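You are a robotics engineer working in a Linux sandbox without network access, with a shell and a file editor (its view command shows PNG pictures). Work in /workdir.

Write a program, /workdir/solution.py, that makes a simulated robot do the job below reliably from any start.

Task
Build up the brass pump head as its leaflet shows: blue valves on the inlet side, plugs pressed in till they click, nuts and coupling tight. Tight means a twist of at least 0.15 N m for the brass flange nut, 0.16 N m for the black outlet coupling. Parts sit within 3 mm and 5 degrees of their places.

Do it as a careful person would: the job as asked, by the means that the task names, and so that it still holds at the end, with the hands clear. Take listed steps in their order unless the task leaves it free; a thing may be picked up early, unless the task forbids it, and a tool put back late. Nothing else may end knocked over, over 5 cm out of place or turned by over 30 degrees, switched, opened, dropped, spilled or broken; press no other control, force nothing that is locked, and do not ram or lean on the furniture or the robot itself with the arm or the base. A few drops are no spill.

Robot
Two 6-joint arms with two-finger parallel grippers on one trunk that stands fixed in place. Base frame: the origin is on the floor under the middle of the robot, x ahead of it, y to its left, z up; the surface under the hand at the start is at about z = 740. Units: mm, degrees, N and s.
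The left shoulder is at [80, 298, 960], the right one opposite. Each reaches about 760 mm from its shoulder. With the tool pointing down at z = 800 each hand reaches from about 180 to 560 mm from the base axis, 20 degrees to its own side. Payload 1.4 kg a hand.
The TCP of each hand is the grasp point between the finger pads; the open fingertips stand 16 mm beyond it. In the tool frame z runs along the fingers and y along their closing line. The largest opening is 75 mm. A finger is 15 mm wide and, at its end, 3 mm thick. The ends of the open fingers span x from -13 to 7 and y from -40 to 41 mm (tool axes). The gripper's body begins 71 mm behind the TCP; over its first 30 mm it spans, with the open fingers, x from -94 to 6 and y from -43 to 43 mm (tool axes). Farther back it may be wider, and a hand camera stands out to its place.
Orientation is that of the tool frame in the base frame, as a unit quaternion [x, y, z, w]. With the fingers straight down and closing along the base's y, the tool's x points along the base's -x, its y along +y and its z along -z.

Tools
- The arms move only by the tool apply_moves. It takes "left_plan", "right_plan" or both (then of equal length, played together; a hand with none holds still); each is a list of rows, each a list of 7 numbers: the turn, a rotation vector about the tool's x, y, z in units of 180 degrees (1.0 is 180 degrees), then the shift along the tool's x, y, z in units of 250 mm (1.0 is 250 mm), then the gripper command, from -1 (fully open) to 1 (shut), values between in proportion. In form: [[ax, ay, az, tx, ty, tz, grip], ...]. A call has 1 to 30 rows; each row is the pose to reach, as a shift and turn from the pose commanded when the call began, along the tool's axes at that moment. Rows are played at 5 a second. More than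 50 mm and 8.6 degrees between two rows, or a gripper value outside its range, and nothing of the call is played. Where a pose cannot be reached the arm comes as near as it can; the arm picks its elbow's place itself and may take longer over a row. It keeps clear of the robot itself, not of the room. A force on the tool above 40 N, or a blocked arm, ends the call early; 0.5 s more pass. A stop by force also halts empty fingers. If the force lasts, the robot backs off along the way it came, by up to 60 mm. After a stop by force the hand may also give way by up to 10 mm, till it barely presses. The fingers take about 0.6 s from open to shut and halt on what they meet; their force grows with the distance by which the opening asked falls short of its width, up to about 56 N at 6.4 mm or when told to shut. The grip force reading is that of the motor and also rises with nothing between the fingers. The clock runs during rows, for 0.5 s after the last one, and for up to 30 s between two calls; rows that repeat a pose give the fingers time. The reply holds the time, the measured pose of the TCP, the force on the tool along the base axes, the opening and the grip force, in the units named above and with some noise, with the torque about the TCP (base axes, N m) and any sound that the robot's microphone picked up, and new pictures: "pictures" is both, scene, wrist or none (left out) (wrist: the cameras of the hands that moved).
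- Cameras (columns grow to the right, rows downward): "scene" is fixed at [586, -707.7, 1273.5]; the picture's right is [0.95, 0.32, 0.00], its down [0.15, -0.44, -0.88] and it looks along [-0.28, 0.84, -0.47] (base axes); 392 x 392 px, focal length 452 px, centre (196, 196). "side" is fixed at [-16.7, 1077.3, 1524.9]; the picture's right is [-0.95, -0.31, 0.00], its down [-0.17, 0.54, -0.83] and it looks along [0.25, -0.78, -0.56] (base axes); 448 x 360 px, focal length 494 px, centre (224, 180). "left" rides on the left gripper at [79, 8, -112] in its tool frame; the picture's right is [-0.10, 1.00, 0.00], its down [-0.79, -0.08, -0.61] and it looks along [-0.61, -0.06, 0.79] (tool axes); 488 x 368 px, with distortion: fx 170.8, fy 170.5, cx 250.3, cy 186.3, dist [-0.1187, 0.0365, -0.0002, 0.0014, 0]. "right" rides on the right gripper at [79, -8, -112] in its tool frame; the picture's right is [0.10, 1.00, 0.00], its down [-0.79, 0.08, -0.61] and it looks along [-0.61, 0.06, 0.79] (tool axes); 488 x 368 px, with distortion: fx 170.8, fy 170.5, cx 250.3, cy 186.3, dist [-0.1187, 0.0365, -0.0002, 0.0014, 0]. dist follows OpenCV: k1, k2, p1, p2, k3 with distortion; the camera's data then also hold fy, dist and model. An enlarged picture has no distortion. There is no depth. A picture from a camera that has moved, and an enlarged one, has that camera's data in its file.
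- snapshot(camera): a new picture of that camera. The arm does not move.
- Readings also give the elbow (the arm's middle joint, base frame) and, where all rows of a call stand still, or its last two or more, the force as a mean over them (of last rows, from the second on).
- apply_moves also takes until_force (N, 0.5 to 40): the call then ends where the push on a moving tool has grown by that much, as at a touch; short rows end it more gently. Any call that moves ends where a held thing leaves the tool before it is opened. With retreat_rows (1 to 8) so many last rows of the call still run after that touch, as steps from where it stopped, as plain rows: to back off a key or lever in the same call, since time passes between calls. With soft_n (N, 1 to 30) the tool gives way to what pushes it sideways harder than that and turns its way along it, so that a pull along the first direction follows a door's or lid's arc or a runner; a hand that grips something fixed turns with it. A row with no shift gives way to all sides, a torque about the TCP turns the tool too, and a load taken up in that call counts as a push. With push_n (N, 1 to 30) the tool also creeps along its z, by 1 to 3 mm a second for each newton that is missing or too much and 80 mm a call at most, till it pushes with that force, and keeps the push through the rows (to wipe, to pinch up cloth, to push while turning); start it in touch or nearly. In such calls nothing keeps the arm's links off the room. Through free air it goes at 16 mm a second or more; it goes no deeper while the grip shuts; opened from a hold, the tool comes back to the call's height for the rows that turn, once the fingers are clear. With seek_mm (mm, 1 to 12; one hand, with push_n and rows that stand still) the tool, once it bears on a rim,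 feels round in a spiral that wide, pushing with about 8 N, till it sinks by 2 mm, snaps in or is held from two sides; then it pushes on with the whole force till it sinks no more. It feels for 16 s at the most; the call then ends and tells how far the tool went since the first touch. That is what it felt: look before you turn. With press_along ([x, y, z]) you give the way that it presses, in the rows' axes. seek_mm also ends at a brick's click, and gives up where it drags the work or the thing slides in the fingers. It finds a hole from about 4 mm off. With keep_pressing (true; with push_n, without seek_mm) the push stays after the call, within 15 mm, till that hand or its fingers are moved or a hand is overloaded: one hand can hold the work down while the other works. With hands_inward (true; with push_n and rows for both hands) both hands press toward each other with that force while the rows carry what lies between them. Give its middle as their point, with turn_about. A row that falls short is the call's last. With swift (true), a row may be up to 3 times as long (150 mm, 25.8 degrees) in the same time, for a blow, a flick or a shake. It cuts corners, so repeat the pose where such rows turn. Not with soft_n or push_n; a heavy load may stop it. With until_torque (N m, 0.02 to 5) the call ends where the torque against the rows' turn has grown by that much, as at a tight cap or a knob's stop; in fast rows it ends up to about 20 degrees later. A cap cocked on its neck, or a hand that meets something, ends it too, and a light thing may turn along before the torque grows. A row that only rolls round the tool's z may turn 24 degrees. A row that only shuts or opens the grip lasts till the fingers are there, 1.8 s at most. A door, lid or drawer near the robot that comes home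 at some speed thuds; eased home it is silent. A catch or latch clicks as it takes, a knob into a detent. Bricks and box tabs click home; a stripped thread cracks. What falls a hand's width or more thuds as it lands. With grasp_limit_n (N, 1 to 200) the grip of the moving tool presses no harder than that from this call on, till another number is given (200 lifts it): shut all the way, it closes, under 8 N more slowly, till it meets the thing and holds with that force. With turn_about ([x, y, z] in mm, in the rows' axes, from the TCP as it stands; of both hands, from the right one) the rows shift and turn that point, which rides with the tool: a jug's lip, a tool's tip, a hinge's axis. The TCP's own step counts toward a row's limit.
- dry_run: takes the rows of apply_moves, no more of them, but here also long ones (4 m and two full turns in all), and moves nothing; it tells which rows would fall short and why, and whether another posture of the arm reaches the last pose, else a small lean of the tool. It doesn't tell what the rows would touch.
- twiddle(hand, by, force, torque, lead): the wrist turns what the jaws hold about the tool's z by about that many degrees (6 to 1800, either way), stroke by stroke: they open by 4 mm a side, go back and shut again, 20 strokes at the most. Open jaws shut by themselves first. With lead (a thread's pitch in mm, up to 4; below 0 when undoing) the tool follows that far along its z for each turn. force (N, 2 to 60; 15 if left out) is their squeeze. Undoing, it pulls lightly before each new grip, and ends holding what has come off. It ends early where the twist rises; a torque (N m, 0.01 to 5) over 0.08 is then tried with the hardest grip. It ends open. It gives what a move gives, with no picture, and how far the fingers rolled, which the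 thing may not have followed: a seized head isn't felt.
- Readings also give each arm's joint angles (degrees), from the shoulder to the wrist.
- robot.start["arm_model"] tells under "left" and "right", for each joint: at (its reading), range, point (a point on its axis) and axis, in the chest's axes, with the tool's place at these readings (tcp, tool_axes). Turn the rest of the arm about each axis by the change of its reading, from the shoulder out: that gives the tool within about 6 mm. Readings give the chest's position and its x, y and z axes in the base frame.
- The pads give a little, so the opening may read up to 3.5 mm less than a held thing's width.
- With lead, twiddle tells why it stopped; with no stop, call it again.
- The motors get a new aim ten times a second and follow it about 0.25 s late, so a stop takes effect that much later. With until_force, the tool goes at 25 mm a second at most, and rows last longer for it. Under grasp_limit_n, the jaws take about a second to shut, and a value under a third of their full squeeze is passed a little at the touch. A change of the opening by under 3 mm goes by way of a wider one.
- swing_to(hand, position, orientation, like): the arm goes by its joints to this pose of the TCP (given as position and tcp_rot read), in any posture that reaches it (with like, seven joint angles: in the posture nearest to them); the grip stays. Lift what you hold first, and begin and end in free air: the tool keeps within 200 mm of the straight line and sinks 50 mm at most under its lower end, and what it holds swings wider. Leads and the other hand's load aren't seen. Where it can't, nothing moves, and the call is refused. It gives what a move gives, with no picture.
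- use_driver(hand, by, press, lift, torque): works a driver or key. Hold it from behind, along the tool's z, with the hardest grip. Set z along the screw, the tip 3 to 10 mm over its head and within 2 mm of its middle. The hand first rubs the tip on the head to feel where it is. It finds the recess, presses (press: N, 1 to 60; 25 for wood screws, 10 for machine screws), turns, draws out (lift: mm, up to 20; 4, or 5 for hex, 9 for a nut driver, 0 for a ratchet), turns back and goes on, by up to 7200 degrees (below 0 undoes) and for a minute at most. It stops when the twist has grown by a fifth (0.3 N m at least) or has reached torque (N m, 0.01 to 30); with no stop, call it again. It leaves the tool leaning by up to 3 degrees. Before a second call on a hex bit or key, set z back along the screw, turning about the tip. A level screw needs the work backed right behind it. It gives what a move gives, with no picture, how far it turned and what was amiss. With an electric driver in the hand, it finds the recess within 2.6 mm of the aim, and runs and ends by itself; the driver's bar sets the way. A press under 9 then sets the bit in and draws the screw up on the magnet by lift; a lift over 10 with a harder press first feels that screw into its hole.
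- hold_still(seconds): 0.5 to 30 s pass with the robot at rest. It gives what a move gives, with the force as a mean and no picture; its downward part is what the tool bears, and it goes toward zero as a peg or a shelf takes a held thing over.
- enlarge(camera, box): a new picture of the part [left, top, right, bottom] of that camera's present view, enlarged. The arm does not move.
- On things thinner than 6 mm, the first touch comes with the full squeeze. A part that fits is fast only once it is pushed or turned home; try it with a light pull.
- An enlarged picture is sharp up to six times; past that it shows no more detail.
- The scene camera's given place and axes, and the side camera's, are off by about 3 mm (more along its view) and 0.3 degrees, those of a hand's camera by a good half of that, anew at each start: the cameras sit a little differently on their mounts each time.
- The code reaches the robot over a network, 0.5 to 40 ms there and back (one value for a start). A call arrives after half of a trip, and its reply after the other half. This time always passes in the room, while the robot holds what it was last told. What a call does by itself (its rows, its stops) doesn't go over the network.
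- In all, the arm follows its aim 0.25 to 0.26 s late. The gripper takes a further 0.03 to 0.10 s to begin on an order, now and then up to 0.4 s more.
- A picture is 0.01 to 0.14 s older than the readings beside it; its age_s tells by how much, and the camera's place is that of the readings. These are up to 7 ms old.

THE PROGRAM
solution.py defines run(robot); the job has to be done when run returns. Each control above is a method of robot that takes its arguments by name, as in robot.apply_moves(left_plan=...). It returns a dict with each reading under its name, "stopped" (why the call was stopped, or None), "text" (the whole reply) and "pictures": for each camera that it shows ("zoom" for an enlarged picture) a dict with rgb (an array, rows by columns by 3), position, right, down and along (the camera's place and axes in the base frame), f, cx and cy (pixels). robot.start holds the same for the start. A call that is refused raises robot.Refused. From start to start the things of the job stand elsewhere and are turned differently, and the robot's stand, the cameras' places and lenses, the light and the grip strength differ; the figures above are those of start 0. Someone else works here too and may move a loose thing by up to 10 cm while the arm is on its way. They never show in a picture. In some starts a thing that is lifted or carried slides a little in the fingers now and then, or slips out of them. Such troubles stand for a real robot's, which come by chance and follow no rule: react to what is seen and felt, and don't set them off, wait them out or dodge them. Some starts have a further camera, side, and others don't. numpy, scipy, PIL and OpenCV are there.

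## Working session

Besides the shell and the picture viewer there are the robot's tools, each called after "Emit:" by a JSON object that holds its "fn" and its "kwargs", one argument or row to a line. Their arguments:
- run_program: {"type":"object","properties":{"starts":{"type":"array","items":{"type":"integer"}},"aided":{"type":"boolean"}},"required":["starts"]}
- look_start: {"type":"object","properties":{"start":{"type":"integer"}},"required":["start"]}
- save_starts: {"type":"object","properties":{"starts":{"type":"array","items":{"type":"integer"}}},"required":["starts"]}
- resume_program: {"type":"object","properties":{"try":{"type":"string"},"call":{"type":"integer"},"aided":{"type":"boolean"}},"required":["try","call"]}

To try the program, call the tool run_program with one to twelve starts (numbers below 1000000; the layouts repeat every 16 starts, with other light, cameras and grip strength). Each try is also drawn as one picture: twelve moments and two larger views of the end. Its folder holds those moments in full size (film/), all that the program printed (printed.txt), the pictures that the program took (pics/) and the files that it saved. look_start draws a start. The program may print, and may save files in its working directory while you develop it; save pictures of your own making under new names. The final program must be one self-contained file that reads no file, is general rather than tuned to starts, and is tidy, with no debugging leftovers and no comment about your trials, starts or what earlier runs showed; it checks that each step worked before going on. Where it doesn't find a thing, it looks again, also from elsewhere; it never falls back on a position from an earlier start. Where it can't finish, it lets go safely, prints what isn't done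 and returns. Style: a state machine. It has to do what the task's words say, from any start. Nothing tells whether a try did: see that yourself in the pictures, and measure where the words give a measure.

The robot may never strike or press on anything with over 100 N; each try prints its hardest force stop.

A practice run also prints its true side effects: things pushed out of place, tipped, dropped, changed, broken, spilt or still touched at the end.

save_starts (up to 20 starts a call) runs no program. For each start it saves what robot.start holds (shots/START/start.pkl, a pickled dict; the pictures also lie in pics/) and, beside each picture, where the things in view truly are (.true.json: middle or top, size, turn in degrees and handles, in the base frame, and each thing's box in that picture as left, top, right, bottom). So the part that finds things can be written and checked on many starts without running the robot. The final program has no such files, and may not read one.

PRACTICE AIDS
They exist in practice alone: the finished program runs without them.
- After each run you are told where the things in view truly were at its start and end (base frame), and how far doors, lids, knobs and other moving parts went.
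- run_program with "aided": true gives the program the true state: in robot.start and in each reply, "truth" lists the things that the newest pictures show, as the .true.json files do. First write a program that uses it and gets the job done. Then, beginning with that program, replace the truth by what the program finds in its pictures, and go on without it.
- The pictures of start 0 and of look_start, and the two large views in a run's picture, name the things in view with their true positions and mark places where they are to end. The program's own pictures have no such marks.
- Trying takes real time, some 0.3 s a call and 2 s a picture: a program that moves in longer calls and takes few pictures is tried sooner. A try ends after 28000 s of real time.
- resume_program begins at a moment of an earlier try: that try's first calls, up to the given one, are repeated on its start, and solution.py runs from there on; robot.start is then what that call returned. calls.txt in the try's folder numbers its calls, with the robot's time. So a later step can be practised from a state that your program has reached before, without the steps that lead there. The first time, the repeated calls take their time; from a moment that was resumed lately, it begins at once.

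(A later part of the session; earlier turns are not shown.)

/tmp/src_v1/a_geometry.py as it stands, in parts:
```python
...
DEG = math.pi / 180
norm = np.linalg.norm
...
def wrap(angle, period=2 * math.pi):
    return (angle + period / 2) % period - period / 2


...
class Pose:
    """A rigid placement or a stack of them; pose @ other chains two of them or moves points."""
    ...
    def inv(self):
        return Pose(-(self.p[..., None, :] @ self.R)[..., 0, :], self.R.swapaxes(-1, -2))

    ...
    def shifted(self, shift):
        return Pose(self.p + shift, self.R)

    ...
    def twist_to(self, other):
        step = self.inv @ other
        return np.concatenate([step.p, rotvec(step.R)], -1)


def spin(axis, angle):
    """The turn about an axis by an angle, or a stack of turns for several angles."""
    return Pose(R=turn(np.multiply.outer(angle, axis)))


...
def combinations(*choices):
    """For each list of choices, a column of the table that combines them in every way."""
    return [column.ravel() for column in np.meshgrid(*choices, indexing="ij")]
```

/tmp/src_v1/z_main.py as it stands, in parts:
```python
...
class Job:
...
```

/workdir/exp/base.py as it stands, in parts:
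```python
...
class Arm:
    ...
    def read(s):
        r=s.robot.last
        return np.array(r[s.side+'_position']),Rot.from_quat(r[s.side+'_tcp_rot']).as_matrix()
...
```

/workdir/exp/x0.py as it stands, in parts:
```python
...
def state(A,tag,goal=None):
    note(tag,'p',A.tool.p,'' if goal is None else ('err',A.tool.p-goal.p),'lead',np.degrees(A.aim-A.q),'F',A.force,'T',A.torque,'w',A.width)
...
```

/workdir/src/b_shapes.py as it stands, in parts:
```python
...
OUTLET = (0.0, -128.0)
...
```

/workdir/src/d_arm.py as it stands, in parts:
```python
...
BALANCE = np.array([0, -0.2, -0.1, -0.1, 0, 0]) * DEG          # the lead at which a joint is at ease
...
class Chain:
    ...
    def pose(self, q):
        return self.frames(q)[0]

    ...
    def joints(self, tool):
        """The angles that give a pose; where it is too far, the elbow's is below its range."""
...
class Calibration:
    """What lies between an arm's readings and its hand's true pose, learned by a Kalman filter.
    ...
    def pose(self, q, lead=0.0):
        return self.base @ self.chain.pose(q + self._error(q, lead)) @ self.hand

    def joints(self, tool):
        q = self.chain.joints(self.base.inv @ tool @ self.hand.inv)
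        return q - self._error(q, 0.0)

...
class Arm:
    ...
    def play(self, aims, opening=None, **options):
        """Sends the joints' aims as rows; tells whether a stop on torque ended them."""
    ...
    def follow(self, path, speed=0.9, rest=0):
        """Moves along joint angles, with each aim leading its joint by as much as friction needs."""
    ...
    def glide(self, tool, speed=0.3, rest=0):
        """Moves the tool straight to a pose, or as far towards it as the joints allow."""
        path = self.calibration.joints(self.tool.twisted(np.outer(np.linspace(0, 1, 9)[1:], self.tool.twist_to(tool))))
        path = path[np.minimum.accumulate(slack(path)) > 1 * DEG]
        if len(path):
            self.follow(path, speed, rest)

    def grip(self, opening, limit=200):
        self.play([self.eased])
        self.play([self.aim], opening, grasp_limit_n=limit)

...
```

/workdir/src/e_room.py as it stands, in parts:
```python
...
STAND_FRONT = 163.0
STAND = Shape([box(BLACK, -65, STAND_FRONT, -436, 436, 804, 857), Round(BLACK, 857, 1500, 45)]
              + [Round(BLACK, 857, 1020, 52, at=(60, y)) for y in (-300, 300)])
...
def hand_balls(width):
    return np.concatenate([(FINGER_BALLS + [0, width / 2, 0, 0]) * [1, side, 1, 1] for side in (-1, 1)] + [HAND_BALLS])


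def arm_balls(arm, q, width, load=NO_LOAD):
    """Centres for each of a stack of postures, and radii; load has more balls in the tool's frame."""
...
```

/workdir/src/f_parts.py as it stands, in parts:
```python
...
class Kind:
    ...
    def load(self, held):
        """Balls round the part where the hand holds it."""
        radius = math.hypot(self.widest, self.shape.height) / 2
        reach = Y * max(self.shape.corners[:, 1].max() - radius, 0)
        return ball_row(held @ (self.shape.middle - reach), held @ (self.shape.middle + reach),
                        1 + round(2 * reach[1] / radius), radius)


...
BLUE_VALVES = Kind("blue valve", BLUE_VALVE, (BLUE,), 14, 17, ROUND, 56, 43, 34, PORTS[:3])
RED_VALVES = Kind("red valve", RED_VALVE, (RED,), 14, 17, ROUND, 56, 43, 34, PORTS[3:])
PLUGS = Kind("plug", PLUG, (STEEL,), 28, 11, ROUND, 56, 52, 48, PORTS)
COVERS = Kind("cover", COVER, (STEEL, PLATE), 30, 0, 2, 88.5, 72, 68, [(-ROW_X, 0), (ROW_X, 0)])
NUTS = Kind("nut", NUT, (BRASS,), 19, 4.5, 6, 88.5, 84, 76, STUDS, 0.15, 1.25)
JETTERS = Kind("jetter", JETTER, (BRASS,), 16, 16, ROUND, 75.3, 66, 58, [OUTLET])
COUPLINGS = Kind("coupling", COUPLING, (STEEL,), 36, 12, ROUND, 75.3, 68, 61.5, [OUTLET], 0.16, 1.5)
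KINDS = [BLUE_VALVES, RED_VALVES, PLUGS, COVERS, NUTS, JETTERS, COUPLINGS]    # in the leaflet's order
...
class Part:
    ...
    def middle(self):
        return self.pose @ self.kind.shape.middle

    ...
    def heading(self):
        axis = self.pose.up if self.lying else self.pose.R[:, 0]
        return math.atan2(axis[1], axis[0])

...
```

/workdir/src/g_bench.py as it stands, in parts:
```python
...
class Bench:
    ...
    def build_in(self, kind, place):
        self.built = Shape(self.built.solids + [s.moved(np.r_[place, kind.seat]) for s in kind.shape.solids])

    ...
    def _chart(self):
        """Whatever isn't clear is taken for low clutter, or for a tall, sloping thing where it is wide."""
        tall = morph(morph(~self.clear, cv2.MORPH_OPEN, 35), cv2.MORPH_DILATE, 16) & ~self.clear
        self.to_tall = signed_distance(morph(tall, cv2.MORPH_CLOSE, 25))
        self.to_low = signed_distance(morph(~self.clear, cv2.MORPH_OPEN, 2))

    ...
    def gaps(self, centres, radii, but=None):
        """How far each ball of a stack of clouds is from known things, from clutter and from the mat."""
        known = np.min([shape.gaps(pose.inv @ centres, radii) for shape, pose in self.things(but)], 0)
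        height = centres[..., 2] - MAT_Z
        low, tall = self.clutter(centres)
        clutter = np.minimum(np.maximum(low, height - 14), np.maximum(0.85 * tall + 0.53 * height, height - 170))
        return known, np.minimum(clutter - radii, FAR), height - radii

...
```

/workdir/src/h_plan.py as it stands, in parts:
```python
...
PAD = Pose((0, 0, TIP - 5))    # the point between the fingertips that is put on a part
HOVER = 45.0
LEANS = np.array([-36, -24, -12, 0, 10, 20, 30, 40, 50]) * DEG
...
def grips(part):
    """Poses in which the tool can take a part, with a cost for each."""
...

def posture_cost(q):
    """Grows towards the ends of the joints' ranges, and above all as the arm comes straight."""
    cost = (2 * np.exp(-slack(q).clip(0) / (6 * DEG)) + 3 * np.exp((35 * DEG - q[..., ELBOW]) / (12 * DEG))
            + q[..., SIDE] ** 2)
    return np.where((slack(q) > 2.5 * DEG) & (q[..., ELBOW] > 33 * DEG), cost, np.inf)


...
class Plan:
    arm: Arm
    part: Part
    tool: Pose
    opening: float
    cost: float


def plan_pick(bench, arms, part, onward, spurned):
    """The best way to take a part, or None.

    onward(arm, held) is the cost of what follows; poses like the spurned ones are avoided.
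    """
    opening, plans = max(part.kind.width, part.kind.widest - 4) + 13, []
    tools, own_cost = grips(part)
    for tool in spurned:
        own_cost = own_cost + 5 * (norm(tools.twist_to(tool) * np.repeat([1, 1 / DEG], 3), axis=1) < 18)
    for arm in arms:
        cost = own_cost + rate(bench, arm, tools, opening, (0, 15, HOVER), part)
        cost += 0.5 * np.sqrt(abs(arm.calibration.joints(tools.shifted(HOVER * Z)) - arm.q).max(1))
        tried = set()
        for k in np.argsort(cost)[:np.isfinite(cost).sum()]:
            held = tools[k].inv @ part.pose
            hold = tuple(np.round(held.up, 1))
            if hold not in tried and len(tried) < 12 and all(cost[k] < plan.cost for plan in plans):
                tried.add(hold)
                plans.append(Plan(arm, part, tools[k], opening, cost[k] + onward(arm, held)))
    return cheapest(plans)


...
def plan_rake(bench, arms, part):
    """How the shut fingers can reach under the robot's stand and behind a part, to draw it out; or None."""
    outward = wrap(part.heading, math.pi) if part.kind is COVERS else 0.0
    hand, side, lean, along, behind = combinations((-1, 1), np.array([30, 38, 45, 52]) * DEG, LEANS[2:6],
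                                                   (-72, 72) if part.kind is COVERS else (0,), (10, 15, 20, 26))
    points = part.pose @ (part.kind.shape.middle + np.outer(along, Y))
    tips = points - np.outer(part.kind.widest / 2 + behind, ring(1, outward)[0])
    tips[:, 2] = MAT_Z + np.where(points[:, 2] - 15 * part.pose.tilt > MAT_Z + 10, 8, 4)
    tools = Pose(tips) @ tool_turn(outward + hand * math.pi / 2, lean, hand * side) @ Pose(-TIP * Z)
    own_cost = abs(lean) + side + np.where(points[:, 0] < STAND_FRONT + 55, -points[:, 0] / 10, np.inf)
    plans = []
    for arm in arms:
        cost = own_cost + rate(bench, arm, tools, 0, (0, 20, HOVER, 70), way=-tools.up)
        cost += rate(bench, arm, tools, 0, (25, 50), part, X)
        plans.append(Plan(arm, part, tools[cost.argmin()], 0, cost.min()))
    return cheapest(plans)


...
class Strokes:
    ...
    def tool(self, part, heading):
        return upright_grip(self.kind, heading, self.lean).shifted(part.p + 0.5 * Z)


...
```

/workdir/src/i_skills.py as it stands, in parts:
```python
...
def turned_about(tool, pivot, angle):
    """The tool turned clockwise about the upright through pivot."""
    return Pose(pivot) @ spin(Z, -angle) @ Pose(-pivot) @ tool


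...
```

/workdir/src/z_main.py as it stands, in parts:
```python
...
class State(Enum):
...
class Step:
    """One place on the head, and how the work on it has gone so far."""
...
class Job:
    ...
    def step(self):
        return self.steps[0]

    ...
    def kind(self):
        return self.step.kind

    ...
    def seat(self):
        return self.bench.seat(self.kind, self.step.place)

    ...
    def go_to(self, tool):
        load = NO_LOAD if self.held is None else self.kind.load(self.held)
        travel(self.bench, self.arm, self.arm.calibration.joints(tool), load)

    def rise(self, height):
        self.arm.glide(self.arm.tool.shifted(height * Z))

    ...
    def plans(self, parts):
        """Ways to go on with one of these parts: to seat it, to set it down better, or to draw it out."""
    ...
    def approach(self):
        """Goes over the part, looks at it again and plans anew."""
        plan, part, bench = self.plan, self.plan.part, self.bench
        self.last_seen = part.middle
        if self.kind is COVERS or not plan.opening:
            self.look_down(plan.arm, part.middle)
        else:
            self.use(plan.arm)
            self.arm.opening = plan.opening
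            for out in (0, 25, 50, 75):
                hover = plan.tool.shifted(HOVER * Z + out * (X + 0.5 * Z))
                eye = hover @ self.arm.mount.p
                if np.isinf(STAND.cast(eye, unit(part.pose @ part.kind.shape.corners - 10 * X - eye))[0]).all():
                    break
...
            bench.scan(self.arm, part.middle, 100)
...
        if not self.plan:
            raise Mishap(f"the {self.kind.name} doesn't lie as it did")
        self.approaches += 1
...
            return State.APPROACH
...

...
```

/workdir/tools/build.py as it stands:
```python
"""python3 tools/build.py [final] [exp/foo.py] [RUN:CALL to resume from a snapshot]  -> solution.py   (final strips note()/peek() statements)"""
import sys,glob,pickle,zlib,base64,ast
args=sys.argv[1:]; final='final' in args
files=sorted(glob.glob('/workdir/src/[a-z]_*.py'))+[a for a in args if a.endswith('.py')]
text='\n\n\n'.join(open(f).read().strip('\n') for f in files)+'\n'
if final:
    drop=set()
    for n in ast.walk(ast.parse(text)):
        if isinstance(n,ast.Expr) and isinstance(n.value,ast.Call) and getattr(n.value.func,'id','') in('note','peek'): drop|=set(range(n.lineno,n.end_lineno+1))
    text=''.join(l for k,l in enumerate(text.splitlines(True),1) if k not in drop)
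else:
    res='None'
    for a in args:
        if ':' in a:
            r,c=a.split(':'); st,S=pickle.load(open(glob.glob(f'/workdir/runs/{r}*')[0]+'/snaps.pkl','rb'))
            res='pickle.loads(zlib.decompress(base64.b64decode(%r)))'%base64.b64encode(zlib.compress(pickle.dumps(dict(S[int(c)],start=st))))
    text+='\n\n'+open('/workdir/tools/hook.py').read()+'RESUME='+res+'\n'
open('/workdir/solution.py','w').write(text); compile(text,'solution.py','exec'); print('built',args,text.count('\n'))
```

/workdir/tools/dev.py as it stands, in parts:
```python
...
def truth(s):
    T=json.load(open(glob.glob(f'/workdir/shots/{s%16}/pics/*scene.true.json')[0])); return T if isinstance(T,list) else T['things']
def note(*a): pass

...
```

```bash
                    break
            self.go_to(hover)
            bench.scan(self.arm, part.middle, 100)
        bench.parts = [other for other in bench.parts if other is not part]
        part = bench.inspect(self.arm, part.middle, part.heading, [kind for kind in KINDS if kind.stuffs == self.kind.stuffs])
        self.plan = next(filter(None, self.plans([part] if part and part.kind is self.kind else [])), None)
        if not self.plan:
            raise Mishap(f"the {self.kind.name} doesn't lie as it did")
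        self.approaches += 1
        changed = self.plan.arm is not self.arm or norm(plan.tool.twist_to(self.plan.tool)[3:]) > 35 * DEG
        if changed and self.approaches < 3:
            return State.APPROACH
        return State.GRASP if self.plan.opening else State.RAKE

    def rake(self):
        """Draws a part away from the robot's stand with the shut fingers."""
        self.use(self.plan.arm)
        arm, tool = self.arm, self.plan.tool
        arm.opening = 0
        self.go_to(tool.shifted(-70 * tool.up))
        arm.glide(tool.shifted(-2 * Z), 0.15, rest=1)
        note("  behind", arm.tool @ (TIP * Z), arm.tool.p - tool.p)
        peek(self.robot, self.last_seen, 110)
        pull = np.clip(STAND_FRONT + 36 - (tool @ (TIP * Z))[0], 25, 45)
        arm.glide(tool.shifted(pull * X - 4 * Z), 0.1, rest=1)
        note("  raked", arm.tool @ (TIP * Z), arm.force)
        peek(self.robot, self.last_seen, 110)
        arm.glide(arm.tool.shifted(25 * Z - 50 * tool.up))
        self.bench.parts.remove(self.plan.part)
        return State.SEARCH

    def grasp(self):
        """Takes the part and lifts it."""
        self.use(self.plan.arm)
        arm, plan = self.arm, self.plan
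        arm.opening = plan.opening
        self.bench.failed_grips.append(plan.tool)
        off = arm.tool.twist_to(plan.tool.shifted(HOVER * Z))
        if norm(off[:3]) > 5 or norm(off[3:]) > 5 * DEG:
            self.go_to(plan.tool.shifted(HOVER * Z))
        arm.glide(plan.tool, 0.15, rest=1)
        note("  down", arm.tool.p - plan.tool.p)
        self.bench.parts.remove(plan.part)
        self.shut()
        note("  width", arm.width)
        self.bench.failed_grips.pop()
        held = arm.tool.inv @ plan.part.pose
        self.held = held.shifted(-Y * (held @ self.kind.shape.middle)[1])
        self.rise(HOVER)
        self.watch_part()
        return State.CARRY if plan.part.upright else State.SET_DOWN

    def set_down(self):
        """Puts the part on a free spot of the mat, to take it anew."""
        arm = self.arm
        tool, cost = best_set_down(self.bench, arm, self.kind, self.held)
        if not math.isfinite(cost):
            raise Mishap(f"there is no room to put the {self.kind.name} down")
        note("  spot", tool.p, cost, "lean", 180 - tool.tilt / DEG, "tilt", (tool @ self.held).tilt / DEG)
        self.go_to(tool.shifted(HOVER * Z))
        arm.glide(tool.shifted(4 * Z), 0.15)
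        sink(arm, PAD.p, arm.tool.p[2] - tool.p[2] + 4)
        note("  set", arm.tool.p - tool.p)
        self.last_seen = arm.tool @ self.held @ self.kind.shape.middle
        self.let_go()
        return State.SEARCH

    def carry(self):
        """Brings the part over its place."""
        if not math.isfinite(self.seating_cost(self.arm, self.held)):
            return State.SET_DOWN
        tool = best_seating(self.bench, self.arm, self.kind, self.held, self.step.place)[0]
        self.go_to(tool.shifted((self.kind.rim - self.kind.seat + 30) * Z))
        self.watch_work()
        self.arm.heard = ""
        return State.ALIGN

    def align(self):
        """Lowers the part, upright, to just over the rim, and looks closely."""
        yaw = (self.arm.tool @ self.held).yaw
        self.step.pose = Pose(self.rim.p) @ spin(Z, yaw - wrap(yaw - self.seat.yaw, math.pi) * bool(self.span))
        self.arm.glide(self.step.pose.shifted(6 * Z) @ self.held.inv, 0.15, rest=1)
        if not self.watch_work():
            raise Mishap(f"the head doesn't show behind the {self.kind.name}")
        return State.INSERT

    def insert(self):
        """Lets the part sink lightly; if it bears on the rim, it is lifted for another try."""
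        arm, kind = self.arm, self.kind
        trim(arm, self.held, self.rim.shifted(PECKS[self.pecks]), self.span, 0.8)
        sink(arm, self.held.p, self.height - kind.rim + 11)
        note("  peck", self.pecks, (arm.tool @ self.held).p - self.rim.p, np.degrees((arm.tool @ self.held).up[:2]),
             self.span * wrap((arm.tool @ self.held).yaw - self.rim.yaw, math.pi), self.height - kind.rim)
        if kind.entered + 2 < self.height < kind.rim - 3.3:
            arm.glide(arm.tool.shifted((kind.entered - 3 - self.height) * Z), 0.1, rest=1)
            note("  in", self.height - kind.entered)
        if self.height < min(kind.entered + 4, kind.rim - 3.3):
            return State.RELEASE
        self.pecks += 1
        if self.pecks == len(PECKS):
            raise Mishap(f"the {kind.name} doesn't go in")
        self.rise(kind.rim + 16 - self.height)
        return State.ALIGN

    def release(self):
        """Lets go of the part in its place; a plug is pressed home first."""
        if self.kind is PLUGS:
            press(self.arm, self.held.p, 19)
            self.step.clicked = self.arm.clicked
        self.let_go()
        return State.CHECK

    def check(self):
        """Looks whether the part is where it belongs."""
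        kind, step = self.kind, self.step
        for shift in (15 * Z + 20 * Y, 15 * Z + 20 * X - 30 * Y, None):
            if self.see_in_place():
                break
            if shift is None:
                step.pose, self.last_seen = None, self.seat.p
                raise Mishap(f"the {kind.name} isn't in its place")
            self.arm.glide(self.arm.tool.shifted(shift), rest=1)
        proud = step.pose.p[2] - self.seat.p[2] > 1.8
        if kind.twist and (proud or not step.tight):
            return State.ENGAGE
        if proud or (kind is PLUGS and not step.clicked and not step.pushes):
            return State.PUSH
        self.bench.build_in(kind, self.steps.pop(0).place)
        return State.CHOOSE

    def push(self):
        """Presses on a part that stands proud, with the shut fingers."""
        arm = self.arm
        self.step.pushes += 1
        if self.step.pushes > 3:
            return State.FINISH
        arm.grip(0)
        arm.heard = ""
        arm.glide(arm.tool.shifted(self.step.pose.p + (self.kind.shape.height + 5) * Z - arm.tool @ (TIP * Z)), 0.15)
        sink(arm, TIP * Z, 8 + self.step.pose.p[2] - self.seat.p[2])
        press(arm, TIP * Z, 25 if self.kind is PLUGS else 7)
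        self.step.clicked |= arm.clicked
        self.rise(35)
        arm.grip(OPEN / 2)
        return State.CHECK

    def engage(self):
        """Puts the open fingers round the part that is to be screwed on."""
        self.plan = plan_strokes(self.bench, self.arms, self.kind, self.step.place)
        if not self.plan:
            raise Mishap(f"there is no room to turn the {self.kind.name}")
        note("  strokes", self.plan.arm.side, np.degrees([self.plan.lean, self.plan.first, self.plan.last]), self.plan.cost)
        self.use(self.plan.arm)
        self.arm.opening = self.kind.widest + 16
        heading = self.plan.start(self.step.pose)
        self.go_to(self.plan.tool(self.step.pose, heading).shifted(30 * Z))
        self.see_in_place()
        self.arm.glide(self.plan.tool(self.step.pose, heading), 0.15, rest=1)
        return State.SCREW

    def screw(self):
        """Makes one stroke, with a grip that slips before the thread is harmed."""
        arm, step, strokes = self.arm, self.step, self.plan
        step.strokes += 1
        if step.strokes * (strokes.first - strokes.last) > 16 * 2 * math.pi:
            return State.FINISH
        self.shut(30)
        start = strokes.heading(arm.tool)
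        note("  start", (arm.tool.p - strokes.tool(step.pose, start).p).round(1), arm.width)
        resisted = stroke(arm, step.pose.p, start - strokes.last, self.kind.pitch)
        end = strokes.heading(arm.tool)
        note("  stroke", step.strokes, resisted, (start - end) / DEG, (arm.tool.p - strokes.tool(step.pose, end).p).round(1), arm.width, arm.torque)
        descent = min((start - end) * self.kind.pitch / (2 * math.pi), step.pose.p[2] - self.seat.p[2])
        step.pose = Pose(step.pose.p - descent * Z) @ spin(Z, end)
        return State.TIGHTEN if resisted else State.REGRIP

    def regrip(self):
        """Opens and swings back for the next stroke, with a look at the part's height now and then."""
        arm, step, strokes = self.arm, self.step, self.plan
        arm.grip(self.kind.widest + 16)
        headings = np.linspace(strokes.heading(arm.tool), strokes.start(step.pose), 20)
        arm.follow(arm.calibration.joints(strokes.tool(step.pose, headings)), 0.95)
        if step.strokes % 5 == 0:
            self.see_in_place()
        return State.SCREW

    def tighten(self):
        """Draws the part tight; if it turns freely after all, the strokes go on."""
        self.shut()
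        self.step.tight = wrench(self.arm, self.step.pose.p, self.kind.twist + WRIST_FRICTION)
        self.arm.play([self.arm.q + BALANCE])
        if not self.step.tight:
            return State.REGRIP
        self.let_go()
        return State.CHECK

    def recover(self):
        """Gets the hand clear after a mishap, and finds out how things stand."""
        if not self.steps or self.bench is None or self.step.mishaps >= MOST_TRIES:
            return State.FINISH
        self.step.mishaps += 1
        if self.held is not None and self.gripping:
            self.step.pose = None
            self.rise(30)
            return State.SET_DOWN
        if self.held is not None:
            self.held, self.last_seen = None, self.arm.tool.p
        if self.arm.opening == 0 and self.arm.width > 3:
            self.let_go()
        else:
            self.rise(30)
        if self.step.pose is not None:
            self.arm.grip(OPEN / 2)
            return State.CHECK
        return State.SURVEY if self.last_seen is None else State.SEARCH

    def finish(self):
        """Lets go of whatever is held where it rests, parks the arm and reports."""
        for kind in KINDS:
            missing = sum(step.kind is kind for step in self.steps)
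            if missing:
                print(f"Not done: {missing} x {kind.name}")
        if not self.steps:
            print("The pump head is built up.")
        if self.held is not None:
            sink(self.arm, PAD.p, self.height)
        if self.bench is not None:
            self.let_go()
            travel(self.bench, self.arm, self.arm.rest)
        return None


def run(robot):
    job, state = Job(robot), State.FIND_HEAD
    while state is not None:
        try:
            state = getattr(job, state.name.lower())()
        except (Mishap, robot.Refused) as trouble:
            print(f"{state.name}: {trouble}")
            state = None if state is State.FINISH else State.RECOVER
E
python3 - <<'E'
def sub(f,a,b):
    s=open('/workdir/'+f).read(); assert s.count(a)==1,(f,a,s.count(a)); open('/workdir/'+f,'w').write(s.replace(a,b))
sub('src/g_bench.py','self.head, self.built, self.parts = head, HEAD, []','self.head, self.built, self.parts, self.failed_grips = head, HEAD, [], []')
sub('tools/hook.py',"steps=[(KINDS.index(k),p) for k,p in j.steps]","steps=[(KINDS.index(s.kind),s.place) for s in j.steps]")
sub('tools/hook.py',"""    for st in j.steps:
        if st not in left: b.build_in(*st)
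    j.steps=left;""","""    for st in j.steps:
        if (st.kind,st.place) not in left: b.build_in(st.kind,st.place)
    j.steps=[Step(*s) for s in left];""")
sub('tools/hook.py',"if name in('choose','screw','check'): _snap(j)","""if name in('choose','grasp','rake','recover') and j.bench: _snap(j)
        if STATE['t']>globals().get('CAP',2600) and name!='finish': note('TIME CAP'); return State.FINISH""")
sub('tools/hook.py',"note(name.upper(),*((j.kind.name,j.steps[0][1]) if name=='choose' and j.steps else ()))","if name not in('screw','regrip','align','insert','release','check'): note(name.upper(),*((j.kind.name,j.step.place) if name=='choose' and j.steps else ()))")
sub('tools/hook.py',"_learn=Arm.learn","_wrap(None,'plan_rake',lambda p,*a:note('  rakeplan',*((p.arm.side,p.cost,np.degrees(p.arm.calibration.joints(p.tool)).round(),p.tool@(TIP*Z),p.tool.up) if p else (None,))))\n_learn=Arm.learn")
sub('tools/hook.py',"if STATE.get('state')!='survey' or p.score<.66 and p.score>.5 or p.pose.tilt>.03 else 0","if p.score>.45 and (STATE.get('state')!='survey' or p.score<.66 and p.score>.5 or p.pose.tilt>.03 and p.score>.5) else 0")
open('/workdir/tools/dev.py','a').write('''
class Fake:
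    class Refused(Exception): pass
    def __init__(s,st): s.start=dict(st,pictures={c:dict(p,rgb=np.zeros(p['rgb'],np.uint8)) for c,p in st['pictures'].items()})
def getjob(name,call=None):
    """a Job restored from the snapshot at (or last before) a call"""
    if 'Job' not in globals(): exec(compile(open('/workdir/src/z_main.py').read(),'/workdir/src/z_main.py','exec'),globals())
    st,SN=pickle.load(open('/workdir/runs/'+name+'/snaps.pkl','rb')); S=SN[min(SN) if call is None else max(k for k in SN if k<=call)]
    j=Job(Fake(st)); b=j.bench=Bench(Pose(*S['head'])); b.parts=[Part(KINDS[k],Pose(p,R),s) for k,p,R,s in S['parts']]
    b.clear=np.unpackbits(S['clear']).reshape(b.clear.shape)>0; b._chart(); left=[(KINDS[k],p) for k,p in S['steps']]
    if len(left)>10 or call:
        for s in j.steps[:[(s.kind,s.place) for s in j.steps].index(left[0])]: b.build_in(s.kind,s.place)
    j.steps=[Step(*s) for s in left]; j.arm=j.arms[S['arm']]
    for a,d in zip(j.arms,S['arms']):
        a.q,a.aim,a.opening,a.width=d['q'],d['aim'],d['opening'],d['width']; c=a.calibration; c.state,c.covariance,c.seen_at=d['state'],d['cov'],d['seen']
    return j
exec(compile(open('/workdir/src/z_main.py').read(),'/workdir/src/z_main.py','exec'))
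np.set_printoptions(precision=2,suppress=True,linewidth=200)
''')
E
cat > /tmp/pl.py <<'E'
from dev import *
for r in sys.argv[1:]:
    j=getjob(r); b=j.bench; j.steps=[Step(k,p) for k in KINDS for p in k.places]; print(r,b.head.p)
    while j.steps:
        t=time.time(); parts=sorted([p for p in b.parts if p.kind is j.kind],key=lambda p:norm(p.middle-j.seat.p)); n=0
        for n,p in enumerate(j.plans(parts)):
            if p: break
        if not parts or not p: print('  ',j.kind.name,'NONE',[x.middle for x in parts])
        else:
            held=p.tool.inv@p.part.pose; s=plan_strokes(b,j.arms,j.kind,j.step.place) if j.kind.twist else None
            if p.cost>7 or n or s: print('  ',j.kind.name,n,p.part.middle.round(),p.arm.side,round(p.cost,1),'lean',round(180-p.tool.tilt/DEG),f'{time.time()-t:.1f}s',s and (s.arm.side,round(s.lean/DEG),round((s.first-s.last)/DEG),round(float(s.cost),1)))
            b.parts.remove(p.part)
        b.build_in(j.kind,j.steps.pop(0).place)
E
./py /tmp/pl.py 015_start19 015_start23 013_start28
```

```text
015_start19 [401.59 -59.95 740.  ]
   blue valve 1 [438. 162. 755.] left 5.4 lean 30 0.5s None
   blue valve 1 [572. 280. 755.] left 5.3 lean 20 0.4s None
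   blue valve NONE [array([166.92, -57.58, 754.65])]
   cover 1 [217. -75. 752.] left 13.4 lean 11 1.4s None
   nut 0 [ 297. -200.  747.] right 4.5 lean 0 0.8s ('right', 0, 180, 3.9)
   nut 0 [ 481. -282.  747.] right 4.8 lean 10 0.8s ('left', 10, 180, 3.8)
   nut 0 [ 476. -379.  747.] right 4.7 lean 10 0.6s ('right', 0, 180, 4.0)
   nut 0 [ 310. -398.  747.] right 5.2 lean 20 0.8s ('left', 10, 180, 4.0)
   coupling 0 [ 407. -278.  765.] right 4.4 lean 0 0.9s ('right', 0, 180, 3.5)
015_start23 [559.15 -69.34 740.  ]
   plug 0 [696.  12. 750.] left 7.3 lean 50 0.1s None
   cover 0 [434. -84. 755.] right 7.2 lean 12 0.7s None
   cover 1 [387. -78. 749.] left 4.9 lean 11 1.3s None
   nut 0 [ 588. -282.  747.] right 5.2 lean 30 0.5s ('right', 20, 180, 4.9)
   nut 0 [ 683. -186.  747.] right 6.2 lean 50 0.4s ('left', 30, 120, 5.4)
   nut 0 [ 638. -269.  747.] right 5.6 lean 40 0.4s ('right', 40, 120, 5.8)
   nut 0 [ 694. -302.  747.] right 6.0 lean 50 0.3s ('left', 40, 60, 7.1)
   coupling 0 [ 372. -208.  765.] right 5.3 lean 20 0.6s ('right', 20, 120, 5.1)Traceback (most recent call last):
  File "/tmp/pl.py", line 3, in <module>
    j=getjob(r); b=j.bench; j.steps=[Step(k,p) for k in KINDS for p in k.places]; print(r,b.head.p)
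  File "/workdir/tools/dev.py", line 45, in getjob
    st,SN=pickle.load(open('/workdir/runs/'+name+'/snaps.pkl','rb')); S=SN[min(SN) if call is None else max(k for k in SN if k<=call)]
                      ~~~~^^^^^^^^^^^^^^^^^^^^^^^^^^^^^^^^^^^^^^^^^
FileNotFoundError: [Errno 2] No such file or directory: '/workdir/runs/013_start28/snaps.pkl'
```

```bash
cd /workdir && cat > /tmp/pl2.py <<'E'
from dev import *
j=getjob('015_start19'); b=j.bench; part=min(b.parts,key=lambda p:p.middle[0]); print(part.middle,[ (p.kind.name,p.middle.round()) for p in b.parts if norm(p.middle-part.middle)<130])
tools,c=grips(part); H,L=combinations(np.arange(24)*15,LEANS/DEG)
for arm in j.arms:
    print(arm.side,arm.calibration.state[3,:3])
    q=np.array([arm.calibration.joints(tools.shifted(r*Z)) for r in (0,15,45)]); pc=posture_cost(q).max(0)
    for k in np.flatnonzero(np.isfinite(pc)&(L<=0)&(abs(wrap(H*DEG))<.6)):
        cen,rad=arm_balls(arm,q[:,k],31); kn,cl,m=b.gaps(cen,rad,part); hb=hand_balls(31); al=STAND.gaps(arm.chain.pose(q[:,k])@hb[:,:3],hb[:,3]); d=kn-.3-rad/8
        print(H[k],round(L[k]),round(pc[k],1),d.min(1).round(1),[np.r_[hb,np.zeros((7,4))][i].round().tolist() for i in d.argmin(1)[:1]],al.min(1).round(1),hb[al.argmin(1)[0]])
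E
./py /tmp/pl2.py
```

```text
[166.92 -57.58 754.65] [('cover', array([217., -75., 752.])), ('cover', array([284., -65., 753.])), ('blue valve', array([167., -58., 755.]))]
left [ 6.07  4.28 -1.5 ]
0 -36 0.5 [ 3.5  9.5 -4.6] [[-31.0, 20.0, -12.0, 4.0]] [14.2  5.5 -6.2] [  3.  -19.5 -12.    4. ]
0 -24 0.2 [ 9.1  5.9 -4.6] [[-25.0, 19.0, -5.0, 3.0]] [ 7.9  1.7 -6.3] [  1.8 -20.7 -21.    5.2]
0 -12 0.1 [ 4.6  1.4 -4.1] [[0.0, -22.0, -32.0, 7.0]] [ 0.5 -2.4 -6.7] [  1.8 -20.7 -21.    5.2]
0 0 0.0 [-5.3 -4.8 -4.3] [[-8.0, -29.0, -85.0, 15.0]] [-7.9 -7.8 -7.4] [ -4.   26.5 -62.   11. ]
15 -36 0.4 [ 3.4  5.3 -8.6] [[-25.0, -19.0, -5.0, 3.0]] [10.1  1.9 -9.4] [  1.8  20.7 -21.    5.2]
15 -24 0.2 [ 6.8  0.9 -7.3] [[0.0, 22.0, -32.0, 7.0]] [ 3.  -1.3 -9.7] [  1.8  20.7 -21.    5.2]
15 -12 0.1 [-1.5 -2.9 -7.8] [[0.0, 22.0, -32.0, 7.0]] [ -3.6  -6.1 -10.3] [  1.8  20.7 -21.    5.2]
15 0 0.0 [-13.  -11.8 -10.1] [[-8.0, 29.0, -85.0, 15.0]] [-14.5 -13.9 -12.3] [ -4.   26.5 -62.   11. ]
30 -36 0.4 [  2.6   0.3 -10.5] [[-64.0, 25.0, -45.0, 10.0]] [  4.1  -1.4 -12.2] [  1.8  20.7 -21.    5.2]
30 -24 0.2 [ -0.4  -2.8 -10.3] [[0.0, 22.0, -32.0, 7.0]] [ -2.5  -5.5 -12.7] [  1.8  20.7 -21.    5.2]
30 -12 0.1 [ -7.8  -8.4 -11. ] [[0.0, 22.0, -32.0, 7.0]] [ -9.2 -10.1 -12.9] [  0.   22.5 -32.    7. ]
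30 0 0.1 [-18.6 -18.6 -15.2] [[-4.0, 26.0, -62.0, 11.0]] [-21.  -19.9 -16. ] [ -4.   26.5 -62.   11. ]
330 -24 1.0 [ -0.4  -2.8 -10.4] [[0.0, -22.0, -32.0, 7.0]] [ -3.8  -7.1 -14.6] [  0.  -22.5 -32.    7. ]
330 -12 0.2 [ -7.8  -8.4 -11. ] [[0.0, -22.0, -32.0, 7.0]] [-11.3 -12.  -14.7] [  0.  -22.5 -32.    7. ]
330 0 0.0 [-18.6 -18.6 -15.2] [[-4.0, -26.0, -62.0, 11.0]] [-22.3 -21.2 -17.5] [ -4.  -26.5 -62.   11. ]
345 -36 2.0 [ 2.9  5.3 -8.6] [[-25.0, 19.0, -5.0, 3.0]] [  8.7   1.4 -11.3] [  1.8 -20.7 -21.    5.2]
345 -24 0.4 [ 6.8  0.9 -7.3] [[0.0, -22.0, -32.0, 7.0]] [  1.8  -2.  -11.2] [  1.8 -20.7 -21.    5.2]
345 -12 0.1 [-1.5 -2.9 -7.8] [[0.0, -22.0, -32.0, 7.0]] [ -4.2  -7.1 -11.3] [  1.8 -20.7 -21.    5.2]
345 0 0.0 [-13.  -11.8 -10.1] [[-8.0, -29.0, -85.0, 15.0]] [-14.9 -14.3 -12.8] [ -4.  -26.5 -62.   11. ]
right [-4.74  4.75 -1.06]
0 -36 0.2 [ 3.5  9.5 -4.6] [[-31.0, 20.0, -12.0, 4.0]] [20.8 11.9 -1.2] [  3.  -19.5 -12.    4. ]
0 -24 0.1 [ 9.   6.  -4.5] [[-25.0, 19.0, -5.0, 3.0]] [15.8 10.1  0.1] [  1.8 -20.7 -21.    5.2]
0 -12 0.0 [ 4.7  1.5 -4.1] [[0.0, -22.0, -32.0, 7.0]] [10.5  6.8  1.6] [  0.  -22.5 -32.    7. ]
0 0 0.0 [-5.2 -4.8 -4.3] [[-8.0, -29.0, -85.0, 15.0]] [2.1 2.4 3. ] [ -8. -29. -85.  15.]
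15 -36 0.3 [-2.5  5.4 -8.5] [[0.0, 0.0, 0.0, 0.0]] [16.1  8.  -4.9] [  1.8  20.7 -21.    5.2]
15 -24 0.1 [ 6.8  1.  -7.3] [[0.0, 22.0, -32.0, 7.0]] [11.1  5.5 -3.8] [  1.8  20.7 -21.    5.2]
15 -12 0.0 [-1.4 -2.9 -7.7] [[0.0, 22.0, -32.0, 7.0]] [ 4.6  2.3 -2.3] [  0.   22.5 -32.    7. ]
15 0 0.0 [-12.9 -11.8 -10.1] [[-8.0, 29.0, -85.0, 15.0]] [-5.3 -4.2 -2.4] [ -8.  29. -85.  15.]
30 -36 0.5 [  2.6   0.3 -10.4] [[-64.0, 25.0, -45.0, 10.0]] [10.3  3.4 -7.6] [  1.8  20.7 -21.    5.2]
30 -24 0.1 [ -0.4  -2.7 -10.3] [[0.0, 22.0, -32.0, 7.0]] [ 4.7  0.2 -6.9] [  0.   22.5 -32.    7. ]
30 -12 0.0 [ -7.8  -8.3 -11. ] [[0.0, 22.0, -32.0, 7.0]] [-1.9 -2.4 -5.3] [  0.   22.5 -32.    7. ]
30 0 0.0 [-18.6 -18.6 -15.2] [[-4.0, 26.0, -62.0, 11.0]] [-12.9 -11.3  -8.2] [ -8.  29. -85.  15.]
330 -36 0.3 [  3.    0.3 -10.4] [[-25.0, 19.0, -5.0, 3.0]] [11.   4.  -7.2] [  0.  -22.5 -32.    7. ]
330 -24 0.1 [ -0.4  -2.7 -10.3] [[0.0, -22.0, -32.0, 7.0]] [ 4.8  1.3 -6.3] [  0.  -22.5 -32.    7. ]
330 -12 0.0 [ -7.8  -8.4 -11. ] [[0.0, -22.0, -32.0, 7.0]] [-1.6 -2.2 -5.2] [  0.  -22.5 -32.    7. ]
330 0 0.0 [-18.6 -18.6 -15.2] [[-4.0, -26.0, -62.0, 11.0]] [-12.6 -10.9  -7.8] [ -8. -29. -85.  15.]
345 -36 0.2 [ 2.8  5.4 -8.5] [[-25.0, 19.0, -5.0, 3.0]] [16.3  8.5 -5.5] [  1.8 -20.7 -21.    5.2]
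345 -24 0.1 [ 6.8  1.  -7.3] [[0.0, -22.0, -32.0, 7.0]] [11.3  5.4 -4.2] [  1.8 -20.7 -21.    5.2]
345 -12 0.0 [-1.5 -2.9 -7.7] [[0.0, -22.0, -32.0, 7.0]] [ 4.5  2.3 -2.5] [  0.  -22.5 -32.    7. ]
345 0 0.0 [-12.9 -11.8 -10.1] [[-8.0, -29.0, -85.0, 15.0]] [-5.3 -4.4 -2.6] [ -8. -29. -85.  15.]
```

```bash
cd /workdir && cat > tools/sub.py <<'E'
def sub(f,a,b):
    f='/workdir/'+f if '/' in f else '/workdir/src/'+f
    s=open(f).read(); assert s.count(a)==1,(f,a,s.count(a)); open(f,'w').write(s.replace(a,b))
E
cat > /tmp/e.py <<'E'
from sub import sub
sub('h_plan.py','''def posture_cost(q):''','''def way_off(tools):
    """How fingers leave what is between them: along their pads, upwards, and outwards near the stand."""
    way = Z + np.multiply.outer(np.clip((STAND_FRONT + 50 - tools.p[..., 0]) / 55, 0, 1), X)
    return way - tools.R[..., 1] * (way * tools.R[..., 1]).sum(-1, keepdims=True)


def posture_cost(q):''')
sub('h_plan.py','''opening, (0, 15, HOVER), part)''','''opening, (0, 15, HOVER), part, way_off(tools))''')
sub('h_plan.py','''(0, 20, HOVER, 70), way=-tools.up)''','''(0, 15, HOVER), way=way_off(tools))''')
sub('h_plan.py','''    opening: float
    cost: float
''','''    opening: float
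    cost: float

    @property
    def hover(self):
        return self.tool.shifted(HOVER * way_off(self.tool))
''')
sub('z_main.py','hover = plan.tool.shifted(HOVER * Z + out * (X + 0.5 * Z))','hover = plan.hover.shifted(out * (X + 0.5 * Z))')
sub('z_main.py','self.go_to(tool.shifted(-70 * tool.up))','self.go_to(self.plan.hover)')
sub('z_main.py','arm.glide(arm.tool.shifted(25 * Z - 50 * tool.up))','arm.glide(arm.tool.shifted(HOVER * (Z + 0.5 * X)))')
sub('z_main.py','''arm.tool.twist_to(plan.tool.shifted(HOVER * Z))''','''arm.tool.twist_to(plan.hover)''')
sub('z_main.py','''self.go_to(plan.tool.shifted(HOVER * Z))''','''self.go_to(plan.hover)''')
sub('z_main.py','''        self.rise(HOVER)
''','''        arm.glide(plan.hover)
''')
E
./py /tmp/e.py; cat > /tmp/pl3.py <<'E'
from dev import *
# planning on the true layouts, nominal calibration
H=pickle.load(open('exp/heads.pkl','rb'))
HP={0:(405,34),1:(507,34),2:(405,-17),3:(407,-67),4:(405,34),5:(405,-17),6:(456,-17),7:(554,-63),8:(546,100),9:(405,33),10:(505,37),11:(505,-17),12:(403,82),13:(407,-117),14:(405,33),15:(406,-117)}
NM={'blue':BLUE_VALVES,'red c':RED_VALVES,'valve plug':PLUGS,'cover':COVERS,'nut':NUTS,'jetter':JETTERS,'coupling':COUPLINGS}
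for s in map(int,sys.argv[1:]):
    j=getjob('015_start19'); b=j.bench=Bench(Pose([*HP[s],740])); b.clear[:]=True; b._chart()
    for a in j.arms: a.calibration=Calibration(a.chain)
    j.steps=[Step(k,p) for k in KINDS for p in k.places]
    for st in j.steps[:12]: b.build_in(st.kind,st.place)
    j.steps=j.steps[12:14]
    for t in truth(s):
        k=next((v for n,v in NM.items() if n in t['name']),None)
        if k is COVERS: b.parts.append(Part(k,Pose(t['centre'])@spin(Z,wrap((t['yaw']+90)*DEG,math.pi))@(spin(Y,-t['tilt']*DEG) if t['tilt']>10 else Pose())@Pose(-k.shape.middle)))
        elif k in(NUTS,JETTERS,COUPLINGS): b.parts.append(Part(k,Pose([*t['centre'][:2],740])))
    print(s)
    while j.steps:
        t=time.time(); parts=sorted([p for p in b.parts if p.kind is j.kind],key=lambda p:norm(p.middle-j.seat.p))
        for n,p in enumerate(j.plans(parts)):
            if p and (len(parts)==1): print('   ',n,p.part.middle.round(),round(p.part.heading/DEG),p.arm.side,round(p.cost,1),'tool z',p.tool.up,'at',(p.part.pose.inv@p.tool@PAD.p).round(),np.degrees(p.arm.calibration.joints(p.tool)).round(),f'{time.time()-t:.1f}s')
            if p and len(parts)>1: break
        b.parts.remove(p.part if p else parts[0]); b.build_in(j.kind,j.steps.pop(0).place)
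E
./py /tmp/pl.py 015_start19 | head -4; ./py /tmp/pl3.py 0 1 9 10 12 13 14 15
```

```text
015_start19 [401.59 -59.95 740.  ]
   cover 1 [217. -75. 752.] left 13.4 lean 11 1.3s None
   nut 0 [ 297. -200.  747.] right 4.5 lean 0 0.9s ('right', 0, 180, 3.9)
   nut 0 [ 481. -282.  747.] right 4.8 lean 10 0.8s ('left', 10, 180, 3.8)
0
    0 [218.  23. 756.] -9 left 6.4 tool z [-0.13 -0.32 -0.94] at [0. 0. 4.] [-56.  25. 127.  16.  17.  41.] 0.5s
    1 [218.  23. 756.] -9 right 4.8 tool z [ 0.  0. -1.] at [0. 0. 4.] [ 66.  42.  97.  40.   0. -15.] 1.5s
    2 [218.  23. 756.] -9 right -16.2 tool z [-0.49  0.08 -0.87] at [-38. -72.   0.] [ 55.  41. 108.  45. -27. -30.] 1.6s
1
    0 [288.   3. 752.] 4 left 9.2 tool z [ 0.34  0.02 -0.94] at [ 1. -0.  5.] [-64.  39. 106.  26. -19.  24.] 1.1s
9
    0 [205. -82. 752.] 4 left 7.9 tool z [-0.14 -0.35 -0.93] at [-0. -0.  4.] [-64.  39. 104.  21.  16.  18.] 0.4s
    1 [205. -82. 752.] 4 left 6.2 tool z [-0.17 -0.01 -0.98] at [ 0. -0.  4.] [-67.  55.  74.  54.   9.  19.] 1.2s
    2 [205. -82. 752.] 4 right -16.8 tool z [-0.5  -0.03 -0.87] at [-39. -72.   4.] [ 44.  33. 126.  45. -19. -53.] 1.4s
10
    0 [291.  13. 753.] 5 left 4.9 tool z [ 0.34  0.03 -0.94] at [ 0. -0.  4.] [-63.  38. 108.  25. -19.  24.] 1.0s
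12
    2 [173.  49. 744.] -1 left -9.4 tool z [-0.7  -0.16 -0.7 ] at [-32. -71.   7.] [-58.  53.  92.  53.  43.  36.] 0.4s
13
    0 [ 202. -111.  756.] -7 right 7.7 tool z [-0.19 -0.19 -0.96] at [-0. -0.  4.] [ 56.  35. 117.  44.  -3. -29.] 0.5s
    1 [ 202. -111.  756.] -7 right 6.5 tool z [-0.17  0.02 -0.98] at [0. 0. 4.] [ 52.  26. 128.  32.  -9. -31.] 1.4s
    2 [ 202. -111.  756.] -7 right -16.7 tool z [-0.5   0.06 -0.87] at [-39.  72.   0.] [ 55.  43. 105.  48. -26. -31.] 1.5s
14
    1 [189.  28. 751.] 0 right -13.5 tool z [-0.61  0.17 -0.78] at [-29. -73.  18.] [ 52.  42. 111.  44. -36. -40.] 0.3s
15
    0 [ 192. -155.  754.] 12 right 8.6 tool z [-0.29  0.15 -0.94] at [-0.  0.  4.] [ 22.  19. 148.  26. -14. 100.] 0.3s
    1 [ 192. -155.  754.] 12 right 7.9 tool z [-0.29  0.15 -0.94] at [-0.  0.  4.] [ 22.  19. 148.  26. -14. 100.] 0.9s
    2 [ 192. -155.  754.] 12 right -16.8 tool z [-0.49 -0.1  -0.87] at [-38. -72.   2.] [ 12.  26. 142.  43.   0.  90.] 1.0s
```

```bash
cd /workdir && cat > exp/x7.py <<'E'
CAP=520
COVERS.seat=56
def _init(j,robot,_old=Job.__init__):
    _old(j,robot)
    j.steps=[s for s in j.steps if s.kind in (COVERS,JETTERS,COUPLINGS)]
Job.__init__=_init
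def _choose(j,_old=Job.choose):
    if j.steps: return _old(j)
    j.steps=[Step(COUPLINGS,OUTLET,j.bench.seat(COUPLINGS,OUTLET))]; arm=j.arm; S=j.plan; pv=j.seat.p
    arm.opening=52; t=S.tool(j.step.pose,S.first-20*DEG); j.arm.follow(arm.calibration.joints(S.tool(j.step.pose.shifted(35*Z),np.linspace(S.heading(arm.tool),S.first-20*DEG,12)))); arm.glide(t,.15,rest=1); arm.grip(0); t0=arm.tool
    for a in list(-np.arange(1,7,.5))+list(range(-4,24,2))+[27,30,34,38]:
        arm.play([arm.calibration.joints(turned_about(t0,pv,a*DEG))+BALANCE]*2); note('TW',a,(S.heading(t0)-S.heading(arm.tool))/DEG,arm.width,arm.torque,arm.heard)
        if 'crack' in arm.heard: break
    arm.play([arm.q+BALANCE]); j.steps=[]; return State.FINISH
Job.choose=_choose
E
python3 tools/build.py exp/x7.py
```

```text
built ['exp/x7.py'] 2025
```

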